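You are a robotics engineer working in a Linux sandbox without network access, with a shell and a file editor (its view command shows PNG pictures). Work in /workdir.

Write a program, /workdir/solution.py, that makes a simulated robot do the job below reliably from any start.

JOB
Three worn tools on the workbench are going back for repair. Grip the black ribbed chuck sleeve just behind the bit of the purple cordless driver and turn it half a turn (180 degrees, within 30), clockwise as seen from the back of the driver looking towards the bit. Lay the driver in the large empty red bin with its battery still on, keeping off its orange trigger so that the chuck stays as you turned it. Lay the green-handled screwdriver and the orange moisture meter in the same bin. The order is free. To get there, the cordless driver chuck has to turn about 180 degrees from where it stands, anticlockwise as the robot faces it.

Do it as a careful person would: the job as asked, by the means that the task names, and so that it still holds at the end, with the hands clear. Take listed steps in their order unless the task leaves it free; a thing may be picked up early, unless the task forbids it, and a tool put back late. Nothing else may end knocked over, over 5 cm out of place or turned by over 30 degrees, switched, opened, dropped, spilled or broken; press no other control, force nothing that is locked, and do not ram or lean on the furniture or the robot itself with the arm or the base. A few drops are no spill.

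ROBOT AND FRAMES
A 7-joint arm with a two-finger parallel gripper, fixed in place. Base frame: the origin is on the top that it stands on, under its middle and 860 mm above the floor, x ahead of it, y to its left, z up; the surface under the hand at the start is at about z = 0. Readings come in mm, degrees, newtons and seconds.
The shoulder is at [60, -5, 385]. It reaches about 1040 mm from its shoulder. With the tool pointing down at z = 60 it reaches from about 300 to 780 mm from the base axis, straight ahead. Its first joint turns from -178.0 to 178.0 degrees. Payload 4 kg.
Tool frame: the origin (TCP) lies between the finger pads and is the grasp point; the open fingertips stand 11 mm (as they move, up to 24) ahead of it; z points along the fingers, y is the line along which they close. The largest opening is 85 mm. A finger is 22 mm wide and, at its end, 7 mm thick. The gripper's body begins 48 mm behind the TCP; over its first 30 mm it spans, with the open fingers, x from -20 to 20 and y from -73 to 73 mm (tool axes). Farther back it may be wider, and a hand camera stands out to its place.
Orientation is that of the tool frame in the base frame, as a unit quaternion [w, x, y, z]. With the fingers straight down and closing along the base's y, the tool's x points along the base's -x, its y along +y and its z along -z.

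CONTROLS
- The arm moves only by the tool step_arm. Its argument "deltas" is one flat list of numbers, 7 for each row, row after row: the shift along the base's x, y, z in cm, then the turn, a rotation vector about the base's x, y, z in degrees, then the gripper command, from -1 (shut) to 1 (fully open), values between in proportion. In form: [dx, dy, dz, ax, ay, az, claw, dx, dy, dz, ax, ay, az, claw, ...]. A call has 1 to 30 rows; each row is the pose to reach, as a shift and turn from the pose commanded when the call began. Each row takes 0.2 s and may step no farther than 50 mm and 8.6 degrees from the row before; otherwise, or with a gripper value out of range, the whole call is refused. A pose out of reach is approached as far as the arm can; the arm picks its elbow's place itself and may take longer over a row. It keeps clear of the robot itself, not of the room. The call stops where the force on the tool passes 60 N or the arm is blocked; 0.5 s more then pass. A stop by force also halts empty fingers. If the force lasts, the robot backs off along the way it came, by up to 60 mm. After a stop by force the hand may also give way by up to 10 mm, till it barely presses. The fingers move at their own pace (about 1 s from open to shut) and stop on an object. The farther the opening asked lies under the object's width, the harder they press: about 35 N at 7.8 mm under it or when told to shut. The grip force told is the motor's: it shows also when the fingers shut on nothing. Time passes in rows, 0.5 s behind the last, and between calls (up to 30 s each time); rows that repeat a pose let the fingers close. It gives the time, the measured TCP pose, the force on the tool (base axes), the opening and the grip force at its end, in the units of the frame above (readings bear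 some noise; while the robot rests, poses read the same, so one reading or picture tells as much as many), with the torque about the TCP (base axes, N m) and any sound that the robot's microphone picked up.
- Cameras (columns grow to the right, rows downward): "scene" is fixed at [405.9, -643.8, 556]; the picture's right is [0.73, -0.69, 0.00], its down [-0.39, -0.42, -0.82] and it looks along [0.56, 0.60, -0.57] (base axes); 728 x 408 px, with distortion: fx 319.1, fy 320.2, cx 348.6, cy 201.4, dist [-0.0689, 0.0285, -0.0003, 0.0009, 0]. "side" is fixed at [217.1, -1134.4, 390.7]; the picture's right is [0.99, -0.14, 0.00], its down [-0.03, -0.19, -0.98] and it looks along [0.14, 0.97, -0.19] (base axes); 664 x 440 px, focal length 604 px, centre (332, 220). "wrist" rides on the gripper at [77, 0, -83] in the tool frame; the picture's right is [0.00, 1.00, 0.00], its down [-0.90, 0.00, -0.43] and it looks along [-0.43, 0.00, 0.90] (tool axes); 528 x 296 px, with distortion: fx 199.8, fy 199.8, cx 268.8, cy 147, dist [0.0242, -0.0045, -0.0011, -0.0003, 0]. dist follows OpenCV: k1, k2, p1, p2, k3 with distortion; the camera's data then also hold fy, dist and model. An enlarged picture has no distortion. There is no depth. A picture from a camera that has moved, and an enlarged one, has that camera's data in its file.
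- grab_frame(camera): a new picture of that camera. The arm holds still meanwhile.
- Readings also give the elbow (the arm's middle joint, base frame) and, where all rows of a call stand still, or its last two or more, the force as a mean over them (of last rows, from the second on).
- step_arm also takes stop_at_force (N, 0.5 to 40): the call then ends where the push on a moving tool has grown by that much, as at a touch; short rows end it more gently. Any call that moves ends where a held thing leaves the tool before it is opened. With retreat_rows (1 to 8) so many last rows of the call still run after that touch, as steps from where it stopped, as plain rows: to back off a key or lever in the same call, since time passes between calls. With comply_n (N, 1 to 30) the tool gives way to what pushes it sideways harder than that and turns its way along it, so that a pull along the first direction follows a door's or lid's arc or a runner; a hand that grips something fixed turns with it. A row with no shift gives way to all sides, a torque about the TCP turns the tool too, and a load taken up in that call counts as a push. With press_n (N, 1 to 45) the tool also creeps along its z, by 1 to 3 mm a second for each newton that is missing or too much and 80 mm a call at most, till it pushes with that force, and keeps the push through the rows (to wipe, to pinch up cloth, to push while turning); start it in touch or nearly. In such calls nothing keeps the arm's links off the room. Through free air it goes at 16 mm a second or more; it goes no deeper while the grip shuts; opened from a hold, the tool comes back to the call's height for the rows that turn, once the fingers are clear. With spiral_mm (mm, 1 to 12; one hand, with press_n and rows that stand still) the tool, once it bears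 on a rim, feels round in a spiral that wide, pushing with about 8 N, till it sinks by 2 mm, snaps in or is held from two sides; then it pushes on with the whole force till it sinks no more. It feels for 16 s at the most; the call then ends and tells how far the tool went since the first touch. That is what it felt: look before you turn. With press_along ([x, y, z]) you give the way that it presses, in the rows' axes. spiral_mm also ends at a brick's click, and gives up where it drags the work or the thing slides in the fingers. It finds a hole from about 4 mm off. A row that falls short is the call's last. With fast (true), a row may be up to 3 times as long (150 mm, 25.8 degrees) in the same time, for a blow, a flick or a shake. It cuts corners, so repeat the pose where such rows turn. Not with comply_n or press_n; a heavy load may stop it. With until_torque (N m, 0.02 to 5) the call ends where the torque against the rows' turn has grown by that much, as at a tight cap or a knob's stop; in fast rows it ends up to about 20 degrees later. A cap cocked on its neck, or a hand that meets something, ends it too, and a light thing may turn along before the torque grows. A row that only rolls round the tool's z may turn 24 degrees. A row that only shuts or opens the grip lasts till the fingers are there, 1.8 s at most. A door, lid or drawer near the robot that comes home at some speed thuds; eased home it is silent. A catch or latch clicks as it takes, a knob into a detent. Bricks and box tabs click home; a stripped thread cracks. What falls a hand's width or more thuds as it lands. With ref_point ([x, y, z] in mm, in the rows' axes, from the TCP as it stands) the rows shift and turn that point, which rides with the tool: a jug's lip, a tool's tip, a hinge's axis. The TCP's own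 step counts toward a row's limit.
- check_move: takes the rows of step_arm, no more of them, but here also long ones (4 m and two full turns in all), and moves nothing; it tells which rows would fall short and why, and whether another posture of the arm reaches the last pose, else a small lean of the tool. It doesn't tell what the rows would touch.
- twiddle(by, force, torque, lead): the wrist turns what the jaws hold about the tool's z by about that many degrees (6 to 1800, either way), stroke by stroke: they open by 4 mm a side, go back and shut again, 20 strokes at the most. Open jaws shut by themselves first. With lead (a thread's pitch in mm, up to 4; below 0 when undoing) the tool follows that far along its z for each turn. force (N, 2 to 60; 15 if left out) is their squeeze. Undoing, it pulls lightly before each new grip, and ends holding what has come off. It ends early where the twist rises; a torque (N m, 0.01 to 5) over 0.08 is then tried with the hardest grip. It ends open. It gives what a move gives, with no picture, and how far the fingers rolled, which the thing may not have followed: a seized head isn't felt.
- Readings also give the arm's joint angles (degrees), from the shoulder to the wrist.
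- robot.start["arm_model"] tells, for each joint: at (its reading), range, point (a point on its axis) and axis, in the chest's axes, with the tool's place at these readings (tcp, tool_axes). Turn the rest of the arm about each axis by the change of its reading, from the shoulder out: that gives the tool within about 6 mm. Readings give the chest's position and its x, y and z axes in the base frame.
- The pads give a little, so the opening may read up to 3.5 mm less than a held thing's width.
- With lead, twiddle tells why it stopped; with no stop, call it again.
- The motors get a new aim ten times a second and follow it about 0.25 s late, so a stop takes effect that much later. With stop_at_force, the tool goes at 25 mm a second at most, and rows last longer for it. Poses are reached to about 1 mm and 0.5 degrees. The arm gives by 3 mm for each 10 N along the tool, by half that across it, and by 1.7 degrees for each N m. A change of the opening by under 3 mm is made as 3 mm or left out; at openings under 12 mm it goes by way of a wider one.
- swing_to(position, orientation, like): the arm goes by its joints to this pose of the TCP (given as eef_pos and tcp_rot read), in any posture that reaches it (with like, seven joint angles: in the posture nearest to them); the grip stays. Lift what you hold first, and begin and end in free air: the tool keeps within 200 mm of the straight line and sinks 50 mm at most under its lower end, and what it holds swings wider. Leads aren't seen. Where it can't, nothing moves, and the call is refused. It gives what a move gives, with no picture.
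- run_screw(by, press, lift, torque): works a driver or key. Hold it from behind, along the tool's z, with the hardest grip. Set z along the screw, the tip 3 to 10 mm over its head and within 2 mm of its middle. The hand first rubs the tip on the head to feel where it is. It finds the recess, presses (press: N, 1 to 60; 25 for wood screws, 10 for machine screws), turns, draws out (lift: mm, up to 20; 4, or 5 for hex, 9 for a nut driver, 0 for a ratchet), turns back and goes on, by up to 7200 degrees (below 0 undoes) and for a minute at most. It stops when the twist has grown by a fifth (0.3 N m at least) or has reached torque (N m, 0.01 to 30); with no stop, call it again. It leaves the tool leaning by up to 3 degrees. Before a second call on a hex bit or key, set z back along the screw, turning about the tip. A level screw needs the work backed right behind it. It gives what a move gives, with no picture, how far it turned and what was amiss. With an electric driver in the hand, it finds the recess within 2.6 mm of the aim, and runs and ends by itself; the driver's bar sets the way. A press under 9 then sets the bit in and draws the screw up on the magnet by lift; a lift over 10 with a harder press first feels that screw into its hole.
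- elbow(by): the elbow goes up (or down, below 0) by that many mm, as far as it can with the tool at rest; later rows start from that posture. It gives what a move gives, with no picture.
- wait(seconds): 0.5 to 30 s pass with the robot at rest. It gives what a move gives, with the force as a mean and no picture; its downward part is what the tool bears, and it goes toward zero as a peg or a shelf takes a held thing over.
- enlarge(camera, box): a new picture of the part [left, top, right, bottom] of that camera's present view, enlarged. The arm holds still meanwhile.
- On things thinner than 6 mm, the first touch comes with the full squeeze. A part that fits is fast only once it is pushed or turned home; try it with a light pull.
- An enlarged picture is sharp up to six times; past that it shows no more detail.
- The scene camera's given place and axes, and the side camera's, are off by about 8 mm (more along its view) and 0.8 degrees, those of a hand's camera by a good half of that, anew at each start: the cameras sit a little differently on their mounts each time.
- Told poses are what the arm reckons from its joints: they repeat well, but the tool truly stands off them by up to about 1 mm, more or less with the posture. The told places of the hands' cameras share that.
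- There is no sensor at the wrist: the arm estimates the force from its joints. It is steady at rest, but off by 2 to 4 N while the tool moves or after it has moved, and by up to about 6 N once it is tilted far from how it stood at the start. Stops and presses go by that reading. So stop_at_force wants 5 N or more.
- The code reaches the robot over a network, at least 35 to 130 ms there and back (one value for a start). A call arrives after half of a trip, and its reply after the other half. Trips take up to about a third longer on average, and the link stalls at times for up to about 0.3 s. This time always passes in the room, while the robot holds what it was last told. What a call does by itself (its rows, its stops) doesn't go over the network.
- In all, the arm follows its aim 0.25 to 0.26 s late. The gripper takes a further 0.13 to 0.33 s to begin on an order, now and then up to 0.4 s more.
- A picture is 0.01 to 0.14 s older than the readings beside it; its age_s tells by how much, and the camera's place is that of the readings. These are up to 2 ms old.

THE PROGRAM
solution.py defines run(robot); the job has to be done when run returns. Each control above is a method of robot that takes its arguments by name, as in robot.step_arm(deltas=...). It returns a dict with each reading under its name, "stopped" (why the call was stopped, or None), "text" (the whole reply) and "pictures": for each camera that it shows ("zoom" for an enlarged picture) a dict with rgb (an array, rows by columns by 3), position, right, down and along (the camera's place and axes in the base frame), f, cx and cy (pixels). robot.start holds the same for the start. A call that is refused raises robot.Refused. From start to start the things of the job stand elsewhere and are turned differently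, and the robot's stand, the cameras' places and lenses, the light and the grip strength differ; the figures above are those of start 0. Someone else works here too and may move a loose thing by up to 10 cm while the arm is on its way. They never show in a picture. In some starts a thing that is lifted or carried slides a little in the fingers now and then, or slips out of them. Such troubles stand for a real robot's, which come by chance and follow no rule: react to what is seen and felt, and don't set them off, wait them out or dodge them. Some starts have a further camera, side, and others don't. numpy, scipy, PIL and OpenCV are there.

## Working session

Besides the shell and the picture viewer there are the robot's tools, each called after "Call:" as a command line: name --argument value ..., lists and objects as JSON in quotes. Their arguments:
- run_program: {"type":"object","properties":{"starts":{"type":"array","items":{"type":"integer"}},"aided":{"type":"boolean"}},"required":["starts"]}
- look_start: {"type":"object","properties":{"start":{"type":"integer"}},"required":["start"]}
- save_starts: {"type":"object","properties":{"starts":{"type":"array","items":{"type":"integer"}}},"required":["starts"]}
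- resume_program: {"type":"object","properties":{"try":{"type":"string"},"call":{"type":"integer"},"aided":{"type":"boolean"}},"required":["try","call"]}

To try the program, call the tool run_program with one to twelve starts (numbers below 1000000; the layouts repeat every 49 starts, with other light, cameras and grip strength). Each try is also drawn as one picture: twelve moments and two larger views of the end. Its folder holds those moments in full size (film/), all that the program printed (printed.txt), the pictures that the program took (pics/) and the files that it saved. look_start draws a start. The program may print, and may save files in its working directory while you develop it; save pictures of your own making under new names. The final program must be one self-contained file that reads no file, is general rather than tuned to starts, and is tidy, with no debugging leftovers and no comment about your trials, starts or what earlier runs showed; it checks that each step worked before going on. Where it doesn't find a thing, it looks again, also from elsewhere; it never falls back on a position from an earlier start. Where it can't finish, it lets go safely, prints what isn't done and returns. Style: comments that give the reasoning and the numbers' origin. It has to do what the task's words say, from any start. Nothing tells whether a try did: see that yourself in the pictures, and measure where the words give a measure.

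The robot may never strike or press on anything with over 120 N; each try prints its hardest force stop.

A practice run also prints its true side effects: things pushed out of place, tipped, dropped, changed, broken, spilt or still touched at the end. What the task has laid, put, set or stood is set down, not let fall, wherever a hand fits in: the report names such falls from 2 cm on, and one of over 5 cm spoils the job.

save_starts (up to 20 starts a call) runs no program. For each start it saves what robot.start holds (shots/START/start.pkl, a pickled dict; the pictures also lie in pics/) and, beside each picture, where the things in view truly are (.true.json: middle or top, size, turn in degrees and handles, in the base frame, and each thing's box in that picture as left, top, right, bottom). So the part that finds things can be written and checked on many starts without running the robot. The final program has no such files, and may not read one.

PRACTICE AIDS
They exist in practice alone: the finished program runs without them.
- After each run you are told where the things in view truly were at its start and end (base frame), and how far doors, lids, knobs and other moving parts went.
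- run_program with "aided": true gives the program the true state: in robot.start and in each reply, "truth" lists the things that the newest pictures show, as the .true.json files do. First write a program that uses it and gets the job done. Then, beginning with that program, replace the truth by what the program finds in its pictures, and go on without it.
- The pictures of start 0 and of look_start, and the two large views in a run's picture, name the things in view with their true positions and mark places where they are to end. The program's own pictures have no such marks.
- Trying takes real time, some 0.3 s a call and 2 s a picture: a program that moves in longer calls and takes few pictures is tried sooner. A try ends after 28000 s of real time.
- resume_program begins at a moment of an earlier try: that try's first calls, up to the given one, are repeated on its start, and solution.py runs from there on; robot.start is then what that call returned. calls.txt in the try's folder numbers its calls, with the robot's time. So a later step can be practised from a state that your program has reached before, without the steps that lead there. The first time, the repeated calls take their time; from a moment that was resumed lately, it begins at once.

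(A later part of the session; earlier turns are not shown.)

```bash
cd /workdir && ls . src dev runs runs/011_start0 && cat runs/011_start0/log.txt | head -200
```

```text
.:
dev
pics
runs
shots
solution.py
src
start0

dev:
base.py
bench10.pkl
bench24.pkl
bench33.pkl
bench37.pkl
bench7.pkl
bench9.pkl
calib.pkl
cls.pkl
common.py
e1.py
e2.py
e3.py
e4.py
e5.py
e6.py
h1.py
h2.py
h3.py
k1.py
lay.py
m1.png
m2.png
mk.sh
mont.py
o1.txt
o2.txt
p1.py
p10.py
p2.py
p3.py
p4.py
p5.py
p6.py
p7.py
p8.py
p9.py
pack.py
sim.py
t1.py
t2.py
t3.py
t4.py
tq.py
v1.py
v2.py
wrap.py

runs:
002_start1
004_start0
005_start2
006_start2
007_start36
008_start1
008_start10
008_start24
008_start33
008_start35
008_start37
008_start7
008_start9
009_start10
009_start24
009_start33
009_start37
009_start7
009_start9
010_start0
010_start16
011_start0

runs/011_start0:
calls.txt
data.pkl
film
film.png
log.txt
pics
printed.txt
solution.py

src:
a_geometry.py
b_view.py
c_models.py
d_fit.py
e_map.py
f_arm.py
g_room.py
h_plan.py
i_job.py
    0 SURVEY #0
   10      see bin pic 0 [771.3  -4.8 172.2] err [ 0.8 -1.1  0.2]
   10      see driver pic 0 None 
   15      see driver pic 1 [ 653.5  492.8 -179.2] err [-4.5 -7.8  0.8] z34 tilt90
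   49      see screwdriver pic 12 [ 237.6 -105.    24. ] err [0.4 2.  1. ] z15 tilt0
   49      see meter pic 12 [607.9 277.  -24.7] err [-0.9  1.7  0.3] z14 tilt0
   49 INSPECT #28 screwdriver
   77      see screwdriver pic 13 [ 237.4 -106.3   21.9] err [-0.3  0.9 -1.1] z15 tilt0
   77 INSPECT #33 meter
   88      see driver pic 14 [ 650.7  489.  -180. ] err [-1.7 -4.   0. ] z34 tilt90
   88      see meter pic 14 [606.9 275.8 -24.7] err [-1.3  0.2  0.3] z14 tilt0
   88 INSPECT #38 driver
   92      see driver pic 15 [ 648.3  486.4 -180. ] err [ 0.7 -1.4  0. ] z34 tilt90
   92 INSPECT #41 bin
   96      see bin pic 16 [771.9  -3.7 172.4] err [ 0.5 -2.3  0.4]
   96 mount [ 3.7  1.5 -0.9] [0.3 0.1 0.2] edge [-0. -1.] 152.17917561306825
   96 WORK PLACE 44.51601643999332 [701.9 -31.7 172.4] [5] 7s
   96 DRAG #43 score 24 bin spot [148.   93.3] az 90 lean 0 open 30 way 2 to [701.9 -31.7 172.4] target None
  132      see bin pic 17 [772.3  -3.  172.4] err [ 0.1 -3.   0.4]
  137    shut p [613.  -76.3  76. ] att [-97.7   0.2   0.2] F [0.6, 0.8, -0.1] gap 4.0 q3,7 39 -58 
  141    slide p [ 542.5 -104.    76.1] att [-97.7   0.1   0.1] F [1.6, -1.5, -2.1] gap 4.0 q3,7 37 -47 
  144    release p [ 543.1 -104.2   76.3] att [-97.7   0.1   0.1] F [1.5, 0.4, -0.5] gap 30.1 q3,7 37 -47 
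  144 INSPECT #50 bin
  151      see meter pic 18 [608.6 276.7 -24.2] err [-0.2  1.7  0.8] z14 tilt0
  151      see bin pic 18 [701.6 -31.5 172.4] err [ 1.6 -1.3  0.4]
  151 INSPECT #53 screwdriver
  158      see screwdriver pic 19 [ 236.3 -106.7   22.1] err [-1.4  0.9 -0.9] z15 tilt0
  158 CARRY #56 score 22 screwdriver spot [15  0] az 0 lean -13 open 54 way 1 to [ 236.3 -106.7   22.1] target [ 787.6  -90.4 -142.6]
  166      see screwdriver pic 20 [ 235.8 -107.4   22.1] err [-2.2  0.5 -0.9] z15 tilt0
  172    shut p [ 252.3 -100.8   29. ] att [ 21.9 -13.   -0.1] F [0.3, 2.1, -0.7] gap 33.5 q3,7 10 41 
  172      see screwdriver pic 21 [ 235.8 -107.4   22.1] err [-2.2  0.5 -0.9] z15 tilt0
  172    slide p [ 252.3 -100.8   29. ] att [ 21.9 -13.   -0.1] F [0.3, 2.1, -0.7] gap 33.5 q3,7 10 41 
  184    fly p [ 773.2 -101.4  104.7] att [-142.4  -13.3    0.4] F [-0.3, 1.6, -2.0] gap 33.5 q3,7 40 -107 
  184      see screwdriver pic 22 [ 788.4  -87.  -142. ] err [-5.8 -1.8 -0. ] z90 tilt1
  184      see bin pic 22 [699.9 -32.8 172.4] err [3.1 0.2 0.4]
  190    lower p [ 773.  -105.1   33.4] att [-142.8  -13.4   -0.1] F [-0.1, 0.4, 2.6] gap 33.5 q3,7 39 -105 
  192    release p [ 773.  -105.1   33.4] att [-142.8  -13.4   -0.1] F [1.2, 0.4, -0.5] gap 46.5 q3,7 39 -105 
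  194 INSPECT #72 bin
  202      see screwdriver pic 23 [ 785.6  -94.6 -142.7] err [-2.  -1.6 -0.7] z19 tilt0
  202      see meter pic 23 [607.9 277.8 -24.2] err [-1.3  2.5  0.8] z14 tilt0
  202      see bin pic 23 [701.7 -30.8 172.4] err [ 1.6 -2.   0.4]
  202 INSPECT #75 meter
  206      see driver pic 24 [ 650.5  488.8 -180. ] err [-1.5 -3.8  0. ] z34 tilt90
  206      see meter pic 24 [607.5 277.1 -25. ] err [-1.3  1.7  0. ] z14 tilt0
  206 CARRY #78 score 20 meter spot [24  0] az 180 lean 13 open 76 way 1 to [607.5 277.1 -25. ] target [ 771.5  -12.5 -168.6]
  215      see meter pic 25 [609.  277.7 -24.7] err [-0.2  2.9  0.3] z14 tilt0
  219    shut p [633.4 266.7  25.4] att [155.5  13.    0. ] F [-0.1, -0.4, -1.0] gap 56.1 q3,7 -32 126 
  219      see meter pic 26 [609.9 278.5 -24.7] err [ 1.1  2.1 -0.7] z14 tilt0
  219    slide p [633.4 266.7  25.4] att [155.5  13.    0. ] F [-0.1, -0.4, -1.0] gap 56.1 q3,7 -32 126 
  229    fly p [745.3 -16.3 109.4] att [11.3 13.3 -0.2] F [0.2, 0.5, -3.4] gap 56.1 q3,7 -0 17 
  229      see meter pic 27 [ 771.   -12.2 -167.3] err [0.1 0.2 0.7] z98 tilt0
  229      see bin pic 27 None 
  236    lower p [746.6 -15.8  29.4] att [ 9.9 13.3  0. ] F [0.1, 2.2, 1.4] gap 56.1 q3,7 -0 16 
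  238    release p [746.3 -15.7  27.4] att [ 9.9 13.3  0. ] F [-0.2, -0.9, -2.2] gap 70.4 q3,7 -0 16 
  240 INSPECT #94 bin
  242      see screwdriver pic 28 [ 785.   -95.8 -142.1] err [-0.8 -0.9 -0.1] z19 tilt0
  242      see meter pic 28 [ 773.8  -11.5 -170.7] err [-0.8 -0.4 -0.7] z18 tilt0
  242      see bin pic 28 [701.6 -31.5 172.4] err [ 1.6 -1.3  0.4]
  242 INSPECT #96 driver
  247      see driver pic 29 [ 649.1  486.4 -180. ] err [-0.1 -1.4  0. ] z34 tilt90
  247 DRAG #98 score 25 driver spot [110  85] az 0 lean 0 open 57 way 2 to [ 585.8  437.5 -180. ] target None
  253      see driver pic 30 [ 681.   492.5 -177.6] err [-32.   -7.5   2.4] z34 tilt90
  253   TROUBLE the driver is no longer where it was
  253 LET_GO #101
  254 INSPECT #102 driver
  260      see driver pic 31 [ 649.6  485.7 -179.7] err [-0.6 -0.7  0.3] z34 tilt90
  260 DRAG #105 score 25 driver spot [110  85] az 0 lean 0 open 57 way 2 to [ 586.5  436.5 -179.7] target None
  270      see driver pic 32 [ 679.6  491.9 -177.6] err [-30.6  -6.9   2.4] z34 tilt90
  270   TROUBLE the driver is no longer where it was
  270 LET_GO #109
  272 INSPECT #110 driver
  281      see driver pic 33 [ 649.  486. -180.] err [-0. -1.  0.] z34 tilt90
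  281 DRAG #114 score 25 driver spot [110  85] az 0 lean 0 open 57 way 2 to [ 585.7  437.  -180. ] target None
  288      see driver pic 34 [ 678.5  492.3 -177.6] err [-29.5  -7.3   2.4] z34 tilt90
  288   TROUBLE the driver is no longer where it was
  288 LET_GO #117
  289 INSPECT #118 driver
  295      see driver pic 35 [ 649.   486.5 -179.4] err [-0.  -1.5  0.6] z34 tilt90
  295 DRAG #121 score 25 driver spot [110  85] az 0 lean 0 open 57 way 2 to [ 586.2  437.  -179.4] target None
  305      see driver pic 36 [ 682.   492.  -177.8] err [-33.   -7.    2.2] z34 tilt90
  305   TROUBLE the driver is no longer where it was
  305 LET_GO #125
  306 INSPECT #126 driver
  316      see driver pic 37 [ 648.8  486.4 -179.7] err [ 0.2 -1.4  0.3] z34 tilt90
  316 DRAG #130 score 25 driver spot [110  85] az 0 lean 0 open 57 way 2 to [ 585.7  437.1 -179.7] target None
  325      see driver pic 38 [ 679.6  491.7 -178.4] err [-30.6  -6.7   1.6] z34 tilt90
  325   TROUBLE the driver is no longer where it was
  325 LET_GO #134
  327 INSPECT #135 driver
  337      see driver pic 39 [ 648.9  486.1 -179.9] err [ 0.1 -1.1  0.1] z34 tilt90
  337 DRAG #139 score 25 driver spot [110  85] az 0 lean 0 open 57 way 2 to [ 585.6  437.1 -179.9] target None
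  343      see driver pic 40 [ 678.5  491.4 -178.4] err [-29.5  -6.4   1.6] z34 tilt90
  343   TROUBLE the driver is no longer where it was
  343 LET_GO #142
  344 INSPECT #143 driver
  350      see driver pic 41 [ 648.9  486.1 -180. ] err [ 0.1 -1.1  0. ] z34 tilt90
  350 DRAG #146 score 25 driver spot [110  85] az 0 lean 0 open 57 way 2 to [ 585.6  437.1 -180. ] target None
  360      see driver pic 42 [ 681.4  493.  -177.6] err [-32.4  -8.    2.4] z34 tilt90
  360   TROUBLE the driver is no longer where it was
  360 LET_GO #150
  362 INSPECT #151 driver
  367      see driver pic 43 [ 649.2  486.  -180. ] err [-0.2 -1.   0. ] z34 tilt90
  367 DRAG #154 score 25 driver spot [110  85] az 0 lean 0 open 57 way 2 to [ 585.9  437.1 -180. ] target None
  374      see driver pic 44 [ 680.6  491.6 -178.4] err [-31.6  -6.6   1.6] z34 tilt90
  374   TROUBLE the driver is no longer where it was
  374 LET_GO #157
  375 INSPECT #158 driver
  383      see driver pic 45 [ 649.2  486.  -179.9] err [-0.2 -1.   0.1] z34 tilt90
  383 DRAG #161 score 25 driver spot [110  85] az 0 lean 0 open 57 way 2 to [ 585.9  437.  -179.9] target None
  393      see driver pic 46 [ 679.3  492.1 -178.4] err [-30.3  -7.1   1.6] z34 tilt90
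  393   TROUBLE the driver is no longer where it was
  393 LET_GO #165
  395 INSPECT #166 driver
  400      see driver pic 47 [649.4 486.3 179.5] err [-0.4 -1.3 -0.5] z34 tilt90
  400 DRAG #169 score 25 driver spot [110  85] az 0 lean 0 open 57 way 2 to [585.7 437.9 179.5] target None
  407      see driver pic 48 [ 680.4  491.2 -177.6] err [-31.4  -6.2   2.4] z34 tilt90
  407   TROUBLE the driver is no longer where it was
  407 LET_GO #172
  408 INSPECT #173 driver
  414      see driver pic 49 [648.5 486.1 179.5] err [ 0.5 -1.1 -0.5] z34 tilt90
  414 DRAG #176 score 25 driver spot [110  85] az 0 lean 0 open 57 way 2 to [584.8 437.7 179.5] target None
  420      see driver pic 50 [ 679.1  491.3 -178.4] err [-30.1  -6.3   1.6] z34 tilt90
  420   TROUBLE the driver is no longer where it was
  420 LET_GO #179
  422 INSPECT #180 driver
  427      see driver pic 51 [649.1 485.8 179.8] err [-0.1 -0.8 -0.2] z34 tilt90
  427 DRAG #183 score 25 driver spot [110  85] az 0 lean 0 open 57 way 2 to [585.7 437.1 179.8] target None
  434      see driver pic 52 [ 679.3  491.5 -178.4] err [-30.3  -6.5   1.6] z34 tilt90
  434   TROUBLE the driver is no longer where it was
  434 LET_GO #186
  435 INSPECT #187 driver
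  441      see driver pic 53 [649.7 487.1 179.8] err [-0.7 -2.1 -0.2] z34 tilt90
  441 DRAG #190 score 25 driver spot [110  85] az 0 lean 0 open 57 way 2 to [586.3 438.3 179.8] target None
  447      see driver pic 54 [ 679.8  492.  -178.6] err [-30.8  -7.    1.4] z34 tilt90
  447   TROUBLE the driver is no longer where it was
  447 LET_GO #193
  449 INSPECT #194 driver
  454      see driver pic 55 [649.1 485.9 179.8] err [-0.1 -0.9 -0.2] z34 tilt90
  454 DRAG #197 score 25 driver spot [110  85] az 0 lean 0 open 57 way 2 to [585.6 437.2 179.8] target None
  460      see driver pic 56 [ 679.3  491.3 -177.9] err [-30.3  -6.3   2.1] z34 tilt90
  460   TROUBLE the driver is no longer where it was
  460 LET_GO #200
  462 INSPECT #201 driver
  468      see driver pic 57 [ 649.1  486.  -180. ] err [-0.1 -1.   0. ] z34 tilt90
  468 DRAG #204 score 25 driver spot [110  85] az 0 lean 0 open 57 way 2 to [ 585.8  437.  -180. ] target None
  474      see driver pic 58 [ 679.4  491.  -178.4] err [-30.4  -6.    1.6] z34 tilt90
  474   TROUBLE the driver is no longer where it was
  474 LET_GO #207
  476 LET_GO #208
  477 INSPECT #209 bin
  486      see screwdriver pic 59 [ 786.3  -94.7 -141.1] err [-2.4 -1.   0.9] z19 tilt0
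  486      see meter pic 59 [ 773.8  -11.5 -170.7] err [-0.8 -0.4 -0.7] z18 tilt0
  486      see bin pic 59 [701.7 -30.8 172.4] err [ 1.6 -2.   0.4]
  486 DRAG #212 score 25 bin spot [148.  70.] az 90 lean 0 open 30 way 2 to [760.9 -13.7 172.4] target None
  493      see bin pic 60 None 
  493   TROUBLE the bin is not under the hand
  493 LET_GO #215
  494 INSPECT #216 bin
  501      see screwdriver pic 61 [ 783.1  -96.3 -142.1] err [ 1.1 -1.7 -0.1] z19 tilt0
  501      see meter pic 61 [ 774.4  -10.6 -169.1] err [-1.6 -1.1  0.9] z18 tilt0
  501      see bin pic 61 [701.3 -30.7 172.4] err [ 2.  -2.   0.4]
  501 DRAG #219 score 24 bin spot [148.  70.] az 90 lean 0 open 30 way 2 to [760.9 -13.7 172.4] target None
  508      see bin pic 62 None 
  508   TROUBLE the bin is not under the hand
  508 LET_GO #222
  509 INSPECT #223 bin
  516      see screwdriver pic 63 [ 785.5  -95.2 -143.4] err [-1.5 -1.  -1.4] z19 tilt0
  516      see meter pic 63 [ 774.4  -10.6 -170.2] err [-1.6 -1.1 -0.2] z18 tilt0
  516      see bin pic 63 [701.7 -30.8 172.4] err [ 1.6 -2.   0.4]
  516 DRAG #226 score 25 bin spot [148.  70.] az 90 lean 0 open 30 way 2 to [760.9 -13.7 172.4] target None
  523      see bin pic 64 None 
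  523   TROUBLE the bin is not under the hand
  523 LET_GO #229
  525 END turned 0.0 true -0.0 home [771.9  -3.7 172.4] {'bin': array([701.7, -30.8, 172.4]), 'driver': array([ 679.4,  491. , -178.4]), 'screwdriver': array([ 785.5,  -95.2, -143.4]), 'meter': array([ 774.4,  -10.6, -170.2])} cpu 58
```

```bash
cd /workdir && cat src/i_job.py
```

```text
# ------------------------------------------------------------------------------------------
# The job
# ------------------------------------------------------------------------------------------

TOOLS = LIGHT + ("driver",)
HALF_TURN = 180
WORST = -20         # the map draws furniture some 15 mm too large, so guarded moves may try down to this
# The camera's height for a close look, which has the whole thing in the picture, and its middle.
CLOSE_LOOK = {"bin": (420, (0, 0, 0)), "driver": (340, (45, 10, 0)),
              "meter": (300, (0, 0, 0)), "screwdriver": (300, (50, 0, 0))}


class Stuck(Exception):
    """The job cannot be finished."""


class Job:
    """Each step is chosen from where the things are seen to lie, so a step that fails, or a thing
    that is moved or slips, just leads to another look and another step."""

    def __init__(self, robot):
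        self.arm = Arm(robot)
        self.first_view = self.arm.view(robot.start["pictures"]["wrist"])
        self.poses, self.bench, self.lookouts = {}, None, []
        self.fresh = set()          # the things looked at since the hand was last among them
        self.put_in = set()         # the things that the hand has set down in the bin
        self.turned = 0.0           # how far the chuck has been turned
        self.home = None            # where the bin stood before it was pulled
        self.work_place = self.packing = self.planned_from = self.ready_at = None
        self.most_burden = MOST_BURDEN
        self.held = self.shut_at = None

    @property
    def room(self):
        return Room(self.bench, dict(self.poses))

    # ---- Looking -------------------------------------------------------------------------

    def view_from(self, way, out, side=0):
        self.arm.travel(*camera_over(SHOULDER + out * heading(way), 470, side))
        return self.arm.look()

    def view_over(self, name):
        """A close picture, with the thing a little above its middle, away from the fingers.
        Near the arm's foot the wrist only has room beside the camera."""
        height, middle = CLOSE_LOOK[name]
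        spot = placed(middle, self.poses[name])
        way = bearing(spot - SHOULDER)
        side = 0 if radius(spot) > 470 else np.copysign(80, wrap(attitude(self.arm.R)[0] - way))
        self.arm.travel(*camera_over(spot - 0.12 * height * heading(way + side), height, side))
        return self.arm.look()

    def locate(self, name, views, least_seen=0.6):
        """The thing's pose in these pictures, or None."""
        last = self.poses.get(name)
        if name != "bin":
            return find(views, name, self.height_of(name), last, least_seen)
        tools = [placed(part, self.poses[tool]) + self.height_of(tool) * Z
                 for tool in TOOLS if tool in self.poses for part in SOLIDS[tool]]
        pose = find([view.behind(tools) for view in views], name, 0, last, least_seen / 2)
        if pose is not None and last is not None and abs(wrap(pose[2] - last[2])) > 90:
            pose = compose(pose, (0, 0, 180))            # it looks the same both ways round
        return pose

    def height_of(self, name):
        if self.held and self.held.name == name:
            return max(self.arm.p[2] - self.held.tool((0, 0, 0))[0][2], 0)
        return self.room.base(name) if {name, "bin"} <= set(self.poses) else 0

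    def survey(self):
        """Find the four things and map the bench between them."""
        arm, views = self.arm, [self.first_view]
        start = bearing(arm.p - SHOULDER)
        arm.swing(*camera_over(SHOULDER + 620 * heading(start), 470))
        for aside in (0, -35, 35, -70, 70, -105, 105):           # a picture spans some 80 degrees
            views.append(self.view_from(np.clip(start + aside, -165, 165), 620))
            learn_wood(arm.camera, views)
            self.find_missing(views[-2:], ("bin", "driver"))
            if len(self.poses) == 2:
                break
        else:
            raise Stuck("the bin and the driver were not both seen")
        # Three arcs over the bench between the two; each spot is then in several pictures.
        ways = [bearing(pose - SHOULDER) for pose in self.poses.values()]
        arc = np.linspace(min(ways) - 20, max(ways) + 22, 7)
        self.lookouts = ([(way, 750, 0) for way in arc[::2]] + [(way, 520, 0) for way in arc[-2::-2]]
                         + [(way, 330, -80) for way in arc[::2]])
        views += [self.view_from(*lookout) for lookout in self.lookouts]
        learn_wood(arm.camera, views)
        calibrate(arm.camera, views)
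        self.find_missing(views[1:], LIGHT)
        for name in ("screwdriver", "meter", "driver", "bin"):
            views.append(self.inspect(name))
        self.bench = Bench(views[1:], self.poses)

    def find_missing(self, views, names):
        for name in names:
            pose = None if name in self.poses else self.locate(name, views)
            if pose is not None:
                self.poses[name] = pose

    def search(self, name):
        """Look all over the bench for a thing, beginning where it was last."""
        ways = [lookout[0] for lookout in self.lookouts]
        last = self.poses.get(name, SHOULDER + 500 * heading(np.mean(ways)))
        near = sorted(self.lookouts, key=lambda l: np.linalg.norm((SHOULDER + l[1] * heading(l[0]) - last)[:2]))
        wider = [(way, out, 0) for way in (min(ways) - 30, max(ways) + 30) for out in (450, 720)]
        for lookout in near + wider:
            pose = self.locate(name, [self.view_from(*lookout)], 0.45)
            if pose is not None:
                return pose
        raise Stuck(f"the {name} is nowhere to be seen")

    def inspect(self, name):
        """Measure a thing's pose from straight above, and note what else has moved nearby."""
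        if name not in self.poses:
            self.poses[name] = self.search(name)
        for _ in range(3):
            view = self.view_over(name)
            self.notice(view, name)
            pose = self.locate(name, [view])
            well_placed = pose is not None and apart(pose, self.poses[name], 0) < 60
            self.poses[name] = self.search(name) if pose is None else pose
            if well_placed:
                break
        self.fresh.add(name)
        return view

    def notice(self, view, subject):
        """Update the other things that this picture shows well.  It shows those in the bin from
        above; from the side only a real move, not a few mm, can be told."""
        for name in (*TOOLS, "bin"):
            if name == subject or name not in self.poses:
                continue
            if tally(view, name, self.poses[name], self.height_of(name))[2] > 0.8:
                pose = self.locate(name, [view])
                within = subject == "bin" and self.room.in_bin(name)
                if pose is None:
                    self.fresh.discard(name)
                elif within or apart(pose, self.poses[name]) > 20:
                    self.poses[name] = pose
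                    (self.fresh.add if within else self.fresh.discard)(name)

    # ---- Handling ------------------------------------------------------------------------

    def approach(self, grasp):
        """Bring the open fingers round the thing, after a last look from just above it.
        Returns the pose at which that look showed it."""
        arm, name, base = self.arm, grasp.name, self.room.base(grasp.name)
        self.fresh.clear()
        p, R = grasp.reach(self.poses[name], base)
        arm.opening = grasp.opening
        arm.travel(p + grasp.hover * Z, R)
        seen = self.locate(name, [arm.look()], 0.2)
        if seen is None:
            raise Trouble(f"the {name} is not under the hand")
        if apart(*(compose(pose, (*grasp.spot[:2], 0)) for pose in (self.poses[name], seen)), 50) > 12:
            self.poses[name] = seen
            raise Trouble(f"the {name} is no longer where it was")
        p, R = grasp.reach(seen, base)
        arm.move([(p + grasp.hover * Z, R), (p, R)], 10, guard=8)
        if abs(arm.gap - grasp.opening) > 3.5:               # a finger that lands on something folds
            raise Trouble(f"a finger met something beside the {name}")
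        return seen

    def shut(self, grasp):
        self.held, self.shut_at = grasp, self.arm.R
        self.arm.grip(0)
        self.check_hold()

    def holding(self):
        """Whether the gap is the held thing's width, give or take the pads' 3.5 mm and a taper."""
        return self.held is not None and abs(self.arm.gap - self.held.width) < min(6, 0.6 * self.held.width + 1)

    def check_hold(self):
        if not self.holding():
            raise Trouble(f"the fingers are {self.arm.gap:.0f} mm apart, which is not the {self.held.name}")

    def release(self, opening):
        """Open the fingers.  Whatever the hand has rolled while it held the chuck, the chuck has too."""
        if self.holding() and self.held.spot[0] > CHUCK[0] - 15 and self.held.name == "driver":
            self.turned += rotvec(self.arm.R @ self.shut_at.T) @ heading(self.poses["driver"][2])
        self.held = None
        self.arm.grip(opening)

    def follow(self, poses, step, guard=None):
        """Move with the held thing, and keep its pose up to date; the bin takes its contents along."""
        name, room = self.held.name, self.room
        try:
            self.arm.move(poses, step, guard)
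        finally:
            self.poses[name] = self.held.thing(self.arm.p, self.arm.R)
            for tool in TOOLS:
                if name == "bin" and room.in_bin(tool):
                    self.poses[tool] = compose(self.poses[name], compose(inverse(room.poses[name]), room.poses[tool]))
        self.check_hold()

    def slide(self, way):
        """Slide the held thing through these poses.  Friction makes 5 N on the driver and 10 N on
        the full bin, so a push of 25 N means that something is in the way."""
        base = self.room.base(self.held.name) + 0.5
        fine = [blend(a, b, share) for a, b in zip(way, way[1:])
                for share in np.linspace(0, 1, int(apart(a, b) / 30) + 2)[1:]]
        if fine:
            self.follow([self.held.reach(pose, base) for pose in fine], 10, guard=25)

    def look_in_hand(self):
        """See how the thing sits between the fingers, where it may have slid.  Returns the picture."""
        view, name = self.arm.look(), self.held.name
        seen = self.locate(name, [view], 0.2)
        if seen is not None and apart(seen, self.poses[name]) < 50:
            self.poses[name], self.held = seen, self.held.as_seen(seen, self.arm.p, self.arm.R)
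        return view

    def fly(self, target):
        """Lift the held thing and take it over the target, no higher than it must be: 14 mm above
        or 42 beside all that it passes."""
        grasp, room = self.held, self.room
        limit = self.most_burden if grasp.name == "driver" else np.inf
        p, R = grasp.tool(target)
        level, lifts = p[2], np.arange(20, 180, 4)
        path = [drawn_in(*pose, limit) for pose in route((at_height(self.arm.p, level), self.arm.R), (p, R))]
        needed = []
        for p, R in path:
            points = np.vstack([hand_at(p, R, grasp.width), placed(skin_of(grasp.name), grasp.thing(p, R))])
            clear = room.clearance(points + lifts[:, None, None] * Z, grasp.name)
            needed.append(lifts[np.argmax(np.minimum(clear, 42))])
        heights = level + ndimage.maximum_filter1d(needed, 3)
        if self.arm.p[2] < level + 15:
            self.follow([(at_height(self.arm.p, level + 20), self.arm.R)], 8)
            if self.arm.p[2] < level + 12:
                self.most_burden -= 1
                raise Trouble(f"the arm cannot lift the {grasp.name} this far out")
        self.follow([(at_height(self.arm.p, heights[0]), self.arm.R)]
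                    + [drawn_in(at_height(p, z), R, limit) for (p, R), z in zip(path, heights)], 18)

    def lower(self, target):
        """Set the held thing down, feeling for the touch; a touch well above the floor is an obstacle."""
        arm, name = self.arm, self.held.name
        p, R = self.held.tool(target, self.room.floor(target))
        self.follow([(at_height(p, arm.p[2]), R)], 10)
        if arm.attempt([(p + 10 * Z, R)], 10, guard=8) and arm.p[2] > p[2] + 25:
            raise Trouble(f"the {name} met something {arm.p[2] - p[2]:.0f} mm above its place")
        self.check_hold()
        # The driver's 16 N have to pass to the floor; a light thing only has to touch.
        depth, guard = (6, 14) if name == "driver" else (1.5, 7)
        arm.attempt([(p - depth * Z, R)], 3, guard)

    def carry(self, move):
        """Take a thing to the move's target.  If something is amiss on the way, it goes back."""
        grasp, name = move.grasp, move.grasp.name
        self.poses[name] = self.approach(grasp)
        self.shut(grasp)
        self.put_in.discard(name)
        self.look_in_hand()
        self.slide([self.poses[name]] + move.way[1:])
        origin, bound_for_bin = self.poses[name], self.room.floor(move.target) > 0
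        try:
            self.fly(move.target)
            view = self.look_in_hand()
            if bound_for_bin:
                seen = self.locate("bin", [view], 0.2)
                if seen is not None and apart(seen, self.poses["bin"]) > 25:
                    raise Trouble("the bin is no longer where it was")
            self.lower(move.target)
        except Trouble:
            if self.holding() and self.height_of(name) > 12:
                self.fly(origin)
                self.lower(origin)
            raise
        self.release(grasp.width + 14)
        self.arm.rise(CRUISE)
        if bound_for_bin:
            self.put_in.add(name)
        self.inspect("bin" if bound_for_bin else name)

    def drag(self, move):
        """Slide the bin by a wall, or the driver by its chuck."""
        grasp, name = move.grasp, move.grasp.name
        self.approach(grasp)
        if name == "bin" and self.home is None:
            self.home = self.poses[name]
        self.shut(grasp.as_seen(self.poses[name], self.arm.p, self.arm.R))
        self.slide(move.way)
        self.release(grasp.opening)
        self.inspect(name)

    def let_go(self):
        """Set down what is still held, right where it is, and get the hand clear."""
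        arm, grasp = self.arm, self.held
        if self.holding() and self.height_of(grasp.name) > 6:
            arm.attempt([(arm.p - self.height_of(grasp.name) * Z, arm.R)], 8, guard=14)
        if grasp:
            self.release(max(grasp.width + 14, arm.gap + 10))
        self.fresh.clear()
        if arm.p[2] < CRUISE:
            arm.attempt([drawn_in(at_height(arm.p, 130 if arm.p[2] < 130 else CRUISE), arm.R)], 20)

    # ---- The steps -----------------------------------------------------------------------

    @staticmethod
    def possible(move, what):
        if move.score < WORST:
            raise Trouble(f"there is no room to {what}")
        return move

    def fetch_bin(self):
        """Pull the bin to where it can be filled, or first clear its way of one thing."""
        room, pose = self.room, self.poses["bin"]
        if self.planned_from is None or apart(pose, self.planned_from) > 15:
            _, self.work_place, packing = plan_work_place(
                room, [self.packing] if self.put_in else PACKINGS, self.most_burden)
            if packing is None:
                raise Stuck("there is no place where the arm can fill the bin")
            self.packing, self.planned_from = packing, pose
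        for name in in_the_way(room, self.work_place):
            if name not in self.fresh:
                self.inspect(name)
            else:
                self.carry(self.possible(plan_parking(room, name, self.work_place, self.packing), f"move the {name}"))
            return
        if apart(self.planned_from, self.work_place) > 1:
            self.drag(self.possible(plan_bin_slide(room, self.work_place), "grip the bin"))
        if apart(self.poses["bin"], self.work_place) < 25:
            self.ready_at = self.poses["bin"]

    def lay_light(self, name):
        """Lay it in its slot; if no one grip serves at both ends, set it down in between."""
        room = self.room
        move = plan_carry(room, name, slots_for(name, room.poses["bin"], self.packing))
        if move.score < GOOD - 3:
            detour = plan_parking(room, name, room.poses["bin"], self.packing)
            move = detour if detour.score > move.score + 4 else move
        self.carry(self.possible(move, f"grip the {name}"))

    def fetch_driver(self):
        self.drag(self.possible(plan_drag(self.room), "pull the driver nearer"))

    def turn_chuck(self):
        """Grip the sleeve from above and roll the hand about its axis, stroke by stroke."""
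        score, grasp, limits = plan_strokes(self.room)
        self.possible(Move(score, grasp, None, None), "turn the chuck")
        pose = self.poses["driver"] = self.approach(grasp)
        at = 0

        def roll_to(degrees):
            self.arm.move([rolled(grasp, pose, a) for a in np.linspace(at, degrees, 7)[1:]], 16, guard=25)
            return degrees

        for left in range(int((abs(HALF_TURN - self.turned) - 3) / (limits[1] - limits[0])) + 1, 0, -1):
            by = (HALF_TURN - self.turned) / left
            at = roll_to((sum(limits) - by) / 2)
            self.shut(grasp)
            at = roll_to(at + by)
            self.check_hold()
            self.release(grasp.opening)
        roll_to(0)
        self.inspect("driver")

    def lay_driver(self):
        room = self.room
        slot = roomiest(room, "driver", compose(room.poses["bin"], self.packing["driver"]), 3, 3, 2, 2)
        move = plan_carry(room, "driver", [slot], self.most_burden)
        if move.score < 0:
            self.ready_at = self.planned_from = None         # another place for the bin may help
        self.carry(self.possible(move, "lift the driver"))

    def return_bin(self):
        """Push the bin back.  Up to 20 mm short of where it stood keeps it off its neighbours."""
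        room = self.room
        yaw = room.poses["bin"][2] if abs(wrap(room.poses["bin"][2] - self.home[2])) < 10 else self.home[2]
        aim = np.r_[self.home[:2], yaw] - 6 * heading(bearing(self.home - SHOULDER))
        end = roomiest(room, "bin", aim, 5, 2, skip=[name for name in TOOLS if room.in_bin(name)])
        self.drag(self.possible(plan_bin_slide(room, end), "push the bin back"))

    # ---- What is done, and what comes next -----------------------------------------------

    def laid(self, name):
        """Whether the thing has been set down in the bin, leaving room for those still to come."""
        room = self.room
        if name not in self.put_in or not room.in_bin(name):
            return False
        points = placed(skin_of(name), room.poses[name]) + BIN_FLOOR * Z
        return all(room.distance(points, other, compose(room.poses["bin"], self.packing[other])) > 2
                   for other in TOOLS if not room.in_bin(other))

    def bin_is_home(self):
        """Within 50 mm and 30 degrees of where it stood, less what a look may be off."""
        return self.home is None or (apart(self.home, self.poses["bin"], 0) < 35
                                     and abs(wrap(self.home[2] - self.poses["bin"][2])) < 20)

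    def next_step(self):
        """The thing to look at first and the step to take; or None, when all is done."""
        waiting = [name for name in TOOLS if not self.laid(name)]
        if not waiting:
            return None if self.bin_is_home() else ("bin", self.return_bin)
        if self.ready_at is None or apart(self.poses["bin"], self.ready_at) > 20:
            return "bin", self.fetch_bin
        if waiting[0] in LIGHT:
            return waiting[0], functools.partial(self.lay_light, waiting[0])
        if radius(self.poses["driver"]) > HANDY:
            return "driver", self.fetch_driver
        return "driver", self.turn_chuck if abs(self.turned - HALF_TURN) > 10 else self.lay_driver

    def work(self, next_step, most_steps, most_troubles):
        for _ in range(most_steps):
            step = next_step()
            if step is None:
                return
            try:
                if step[0] in self.fresh:
                    step[1]()
                else:
                    self.inspect(step[0])
            except (Trouble, self.arm.robot.Refused) as trouble:
                print(f"Looking again: {trouble}.")
                self.let_go()
                most_troubles -= 1
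                if most_troubles < 0:
                    raise Stuck("too many steps went wrong") from trouble
        raise Stuck("the steps brought no progress")

    def undone(self):
        left = [f"the {name} is not laid in the bin" for name in TOOLS
                if name not in self.put_in or not self.room.in_bin(name)]
        if abs(self.turned - HALF_TURN) > 10:
            left.append(f"the chuck is turned by {self.turned:.0f} of {HALF_TURN} degrees")
        if not self.bin_is_home():
            left.append("the bin is not back in its place")
        return left


def run(robot):
    job = Job(robot)
    try:
        job.survey()
        job.work(job.next_step, 70, 14)
    except (Stuck, Trouble, robot.Refused) as reason:
        print(f"Giving up: {reason}.")
        with contextlib.suppress(Stuck, Trouble, robot.Refused):
            job.let_go()
            job.work(lambda: None if job.bin_is_home() else ("bin", job.return_bin), 6, 2)
    left = job.undone()
    print("Not done: " + "; ".join(left) + "." if left else "Done: the chuck is turned and all three tools lie in the bin.")
```

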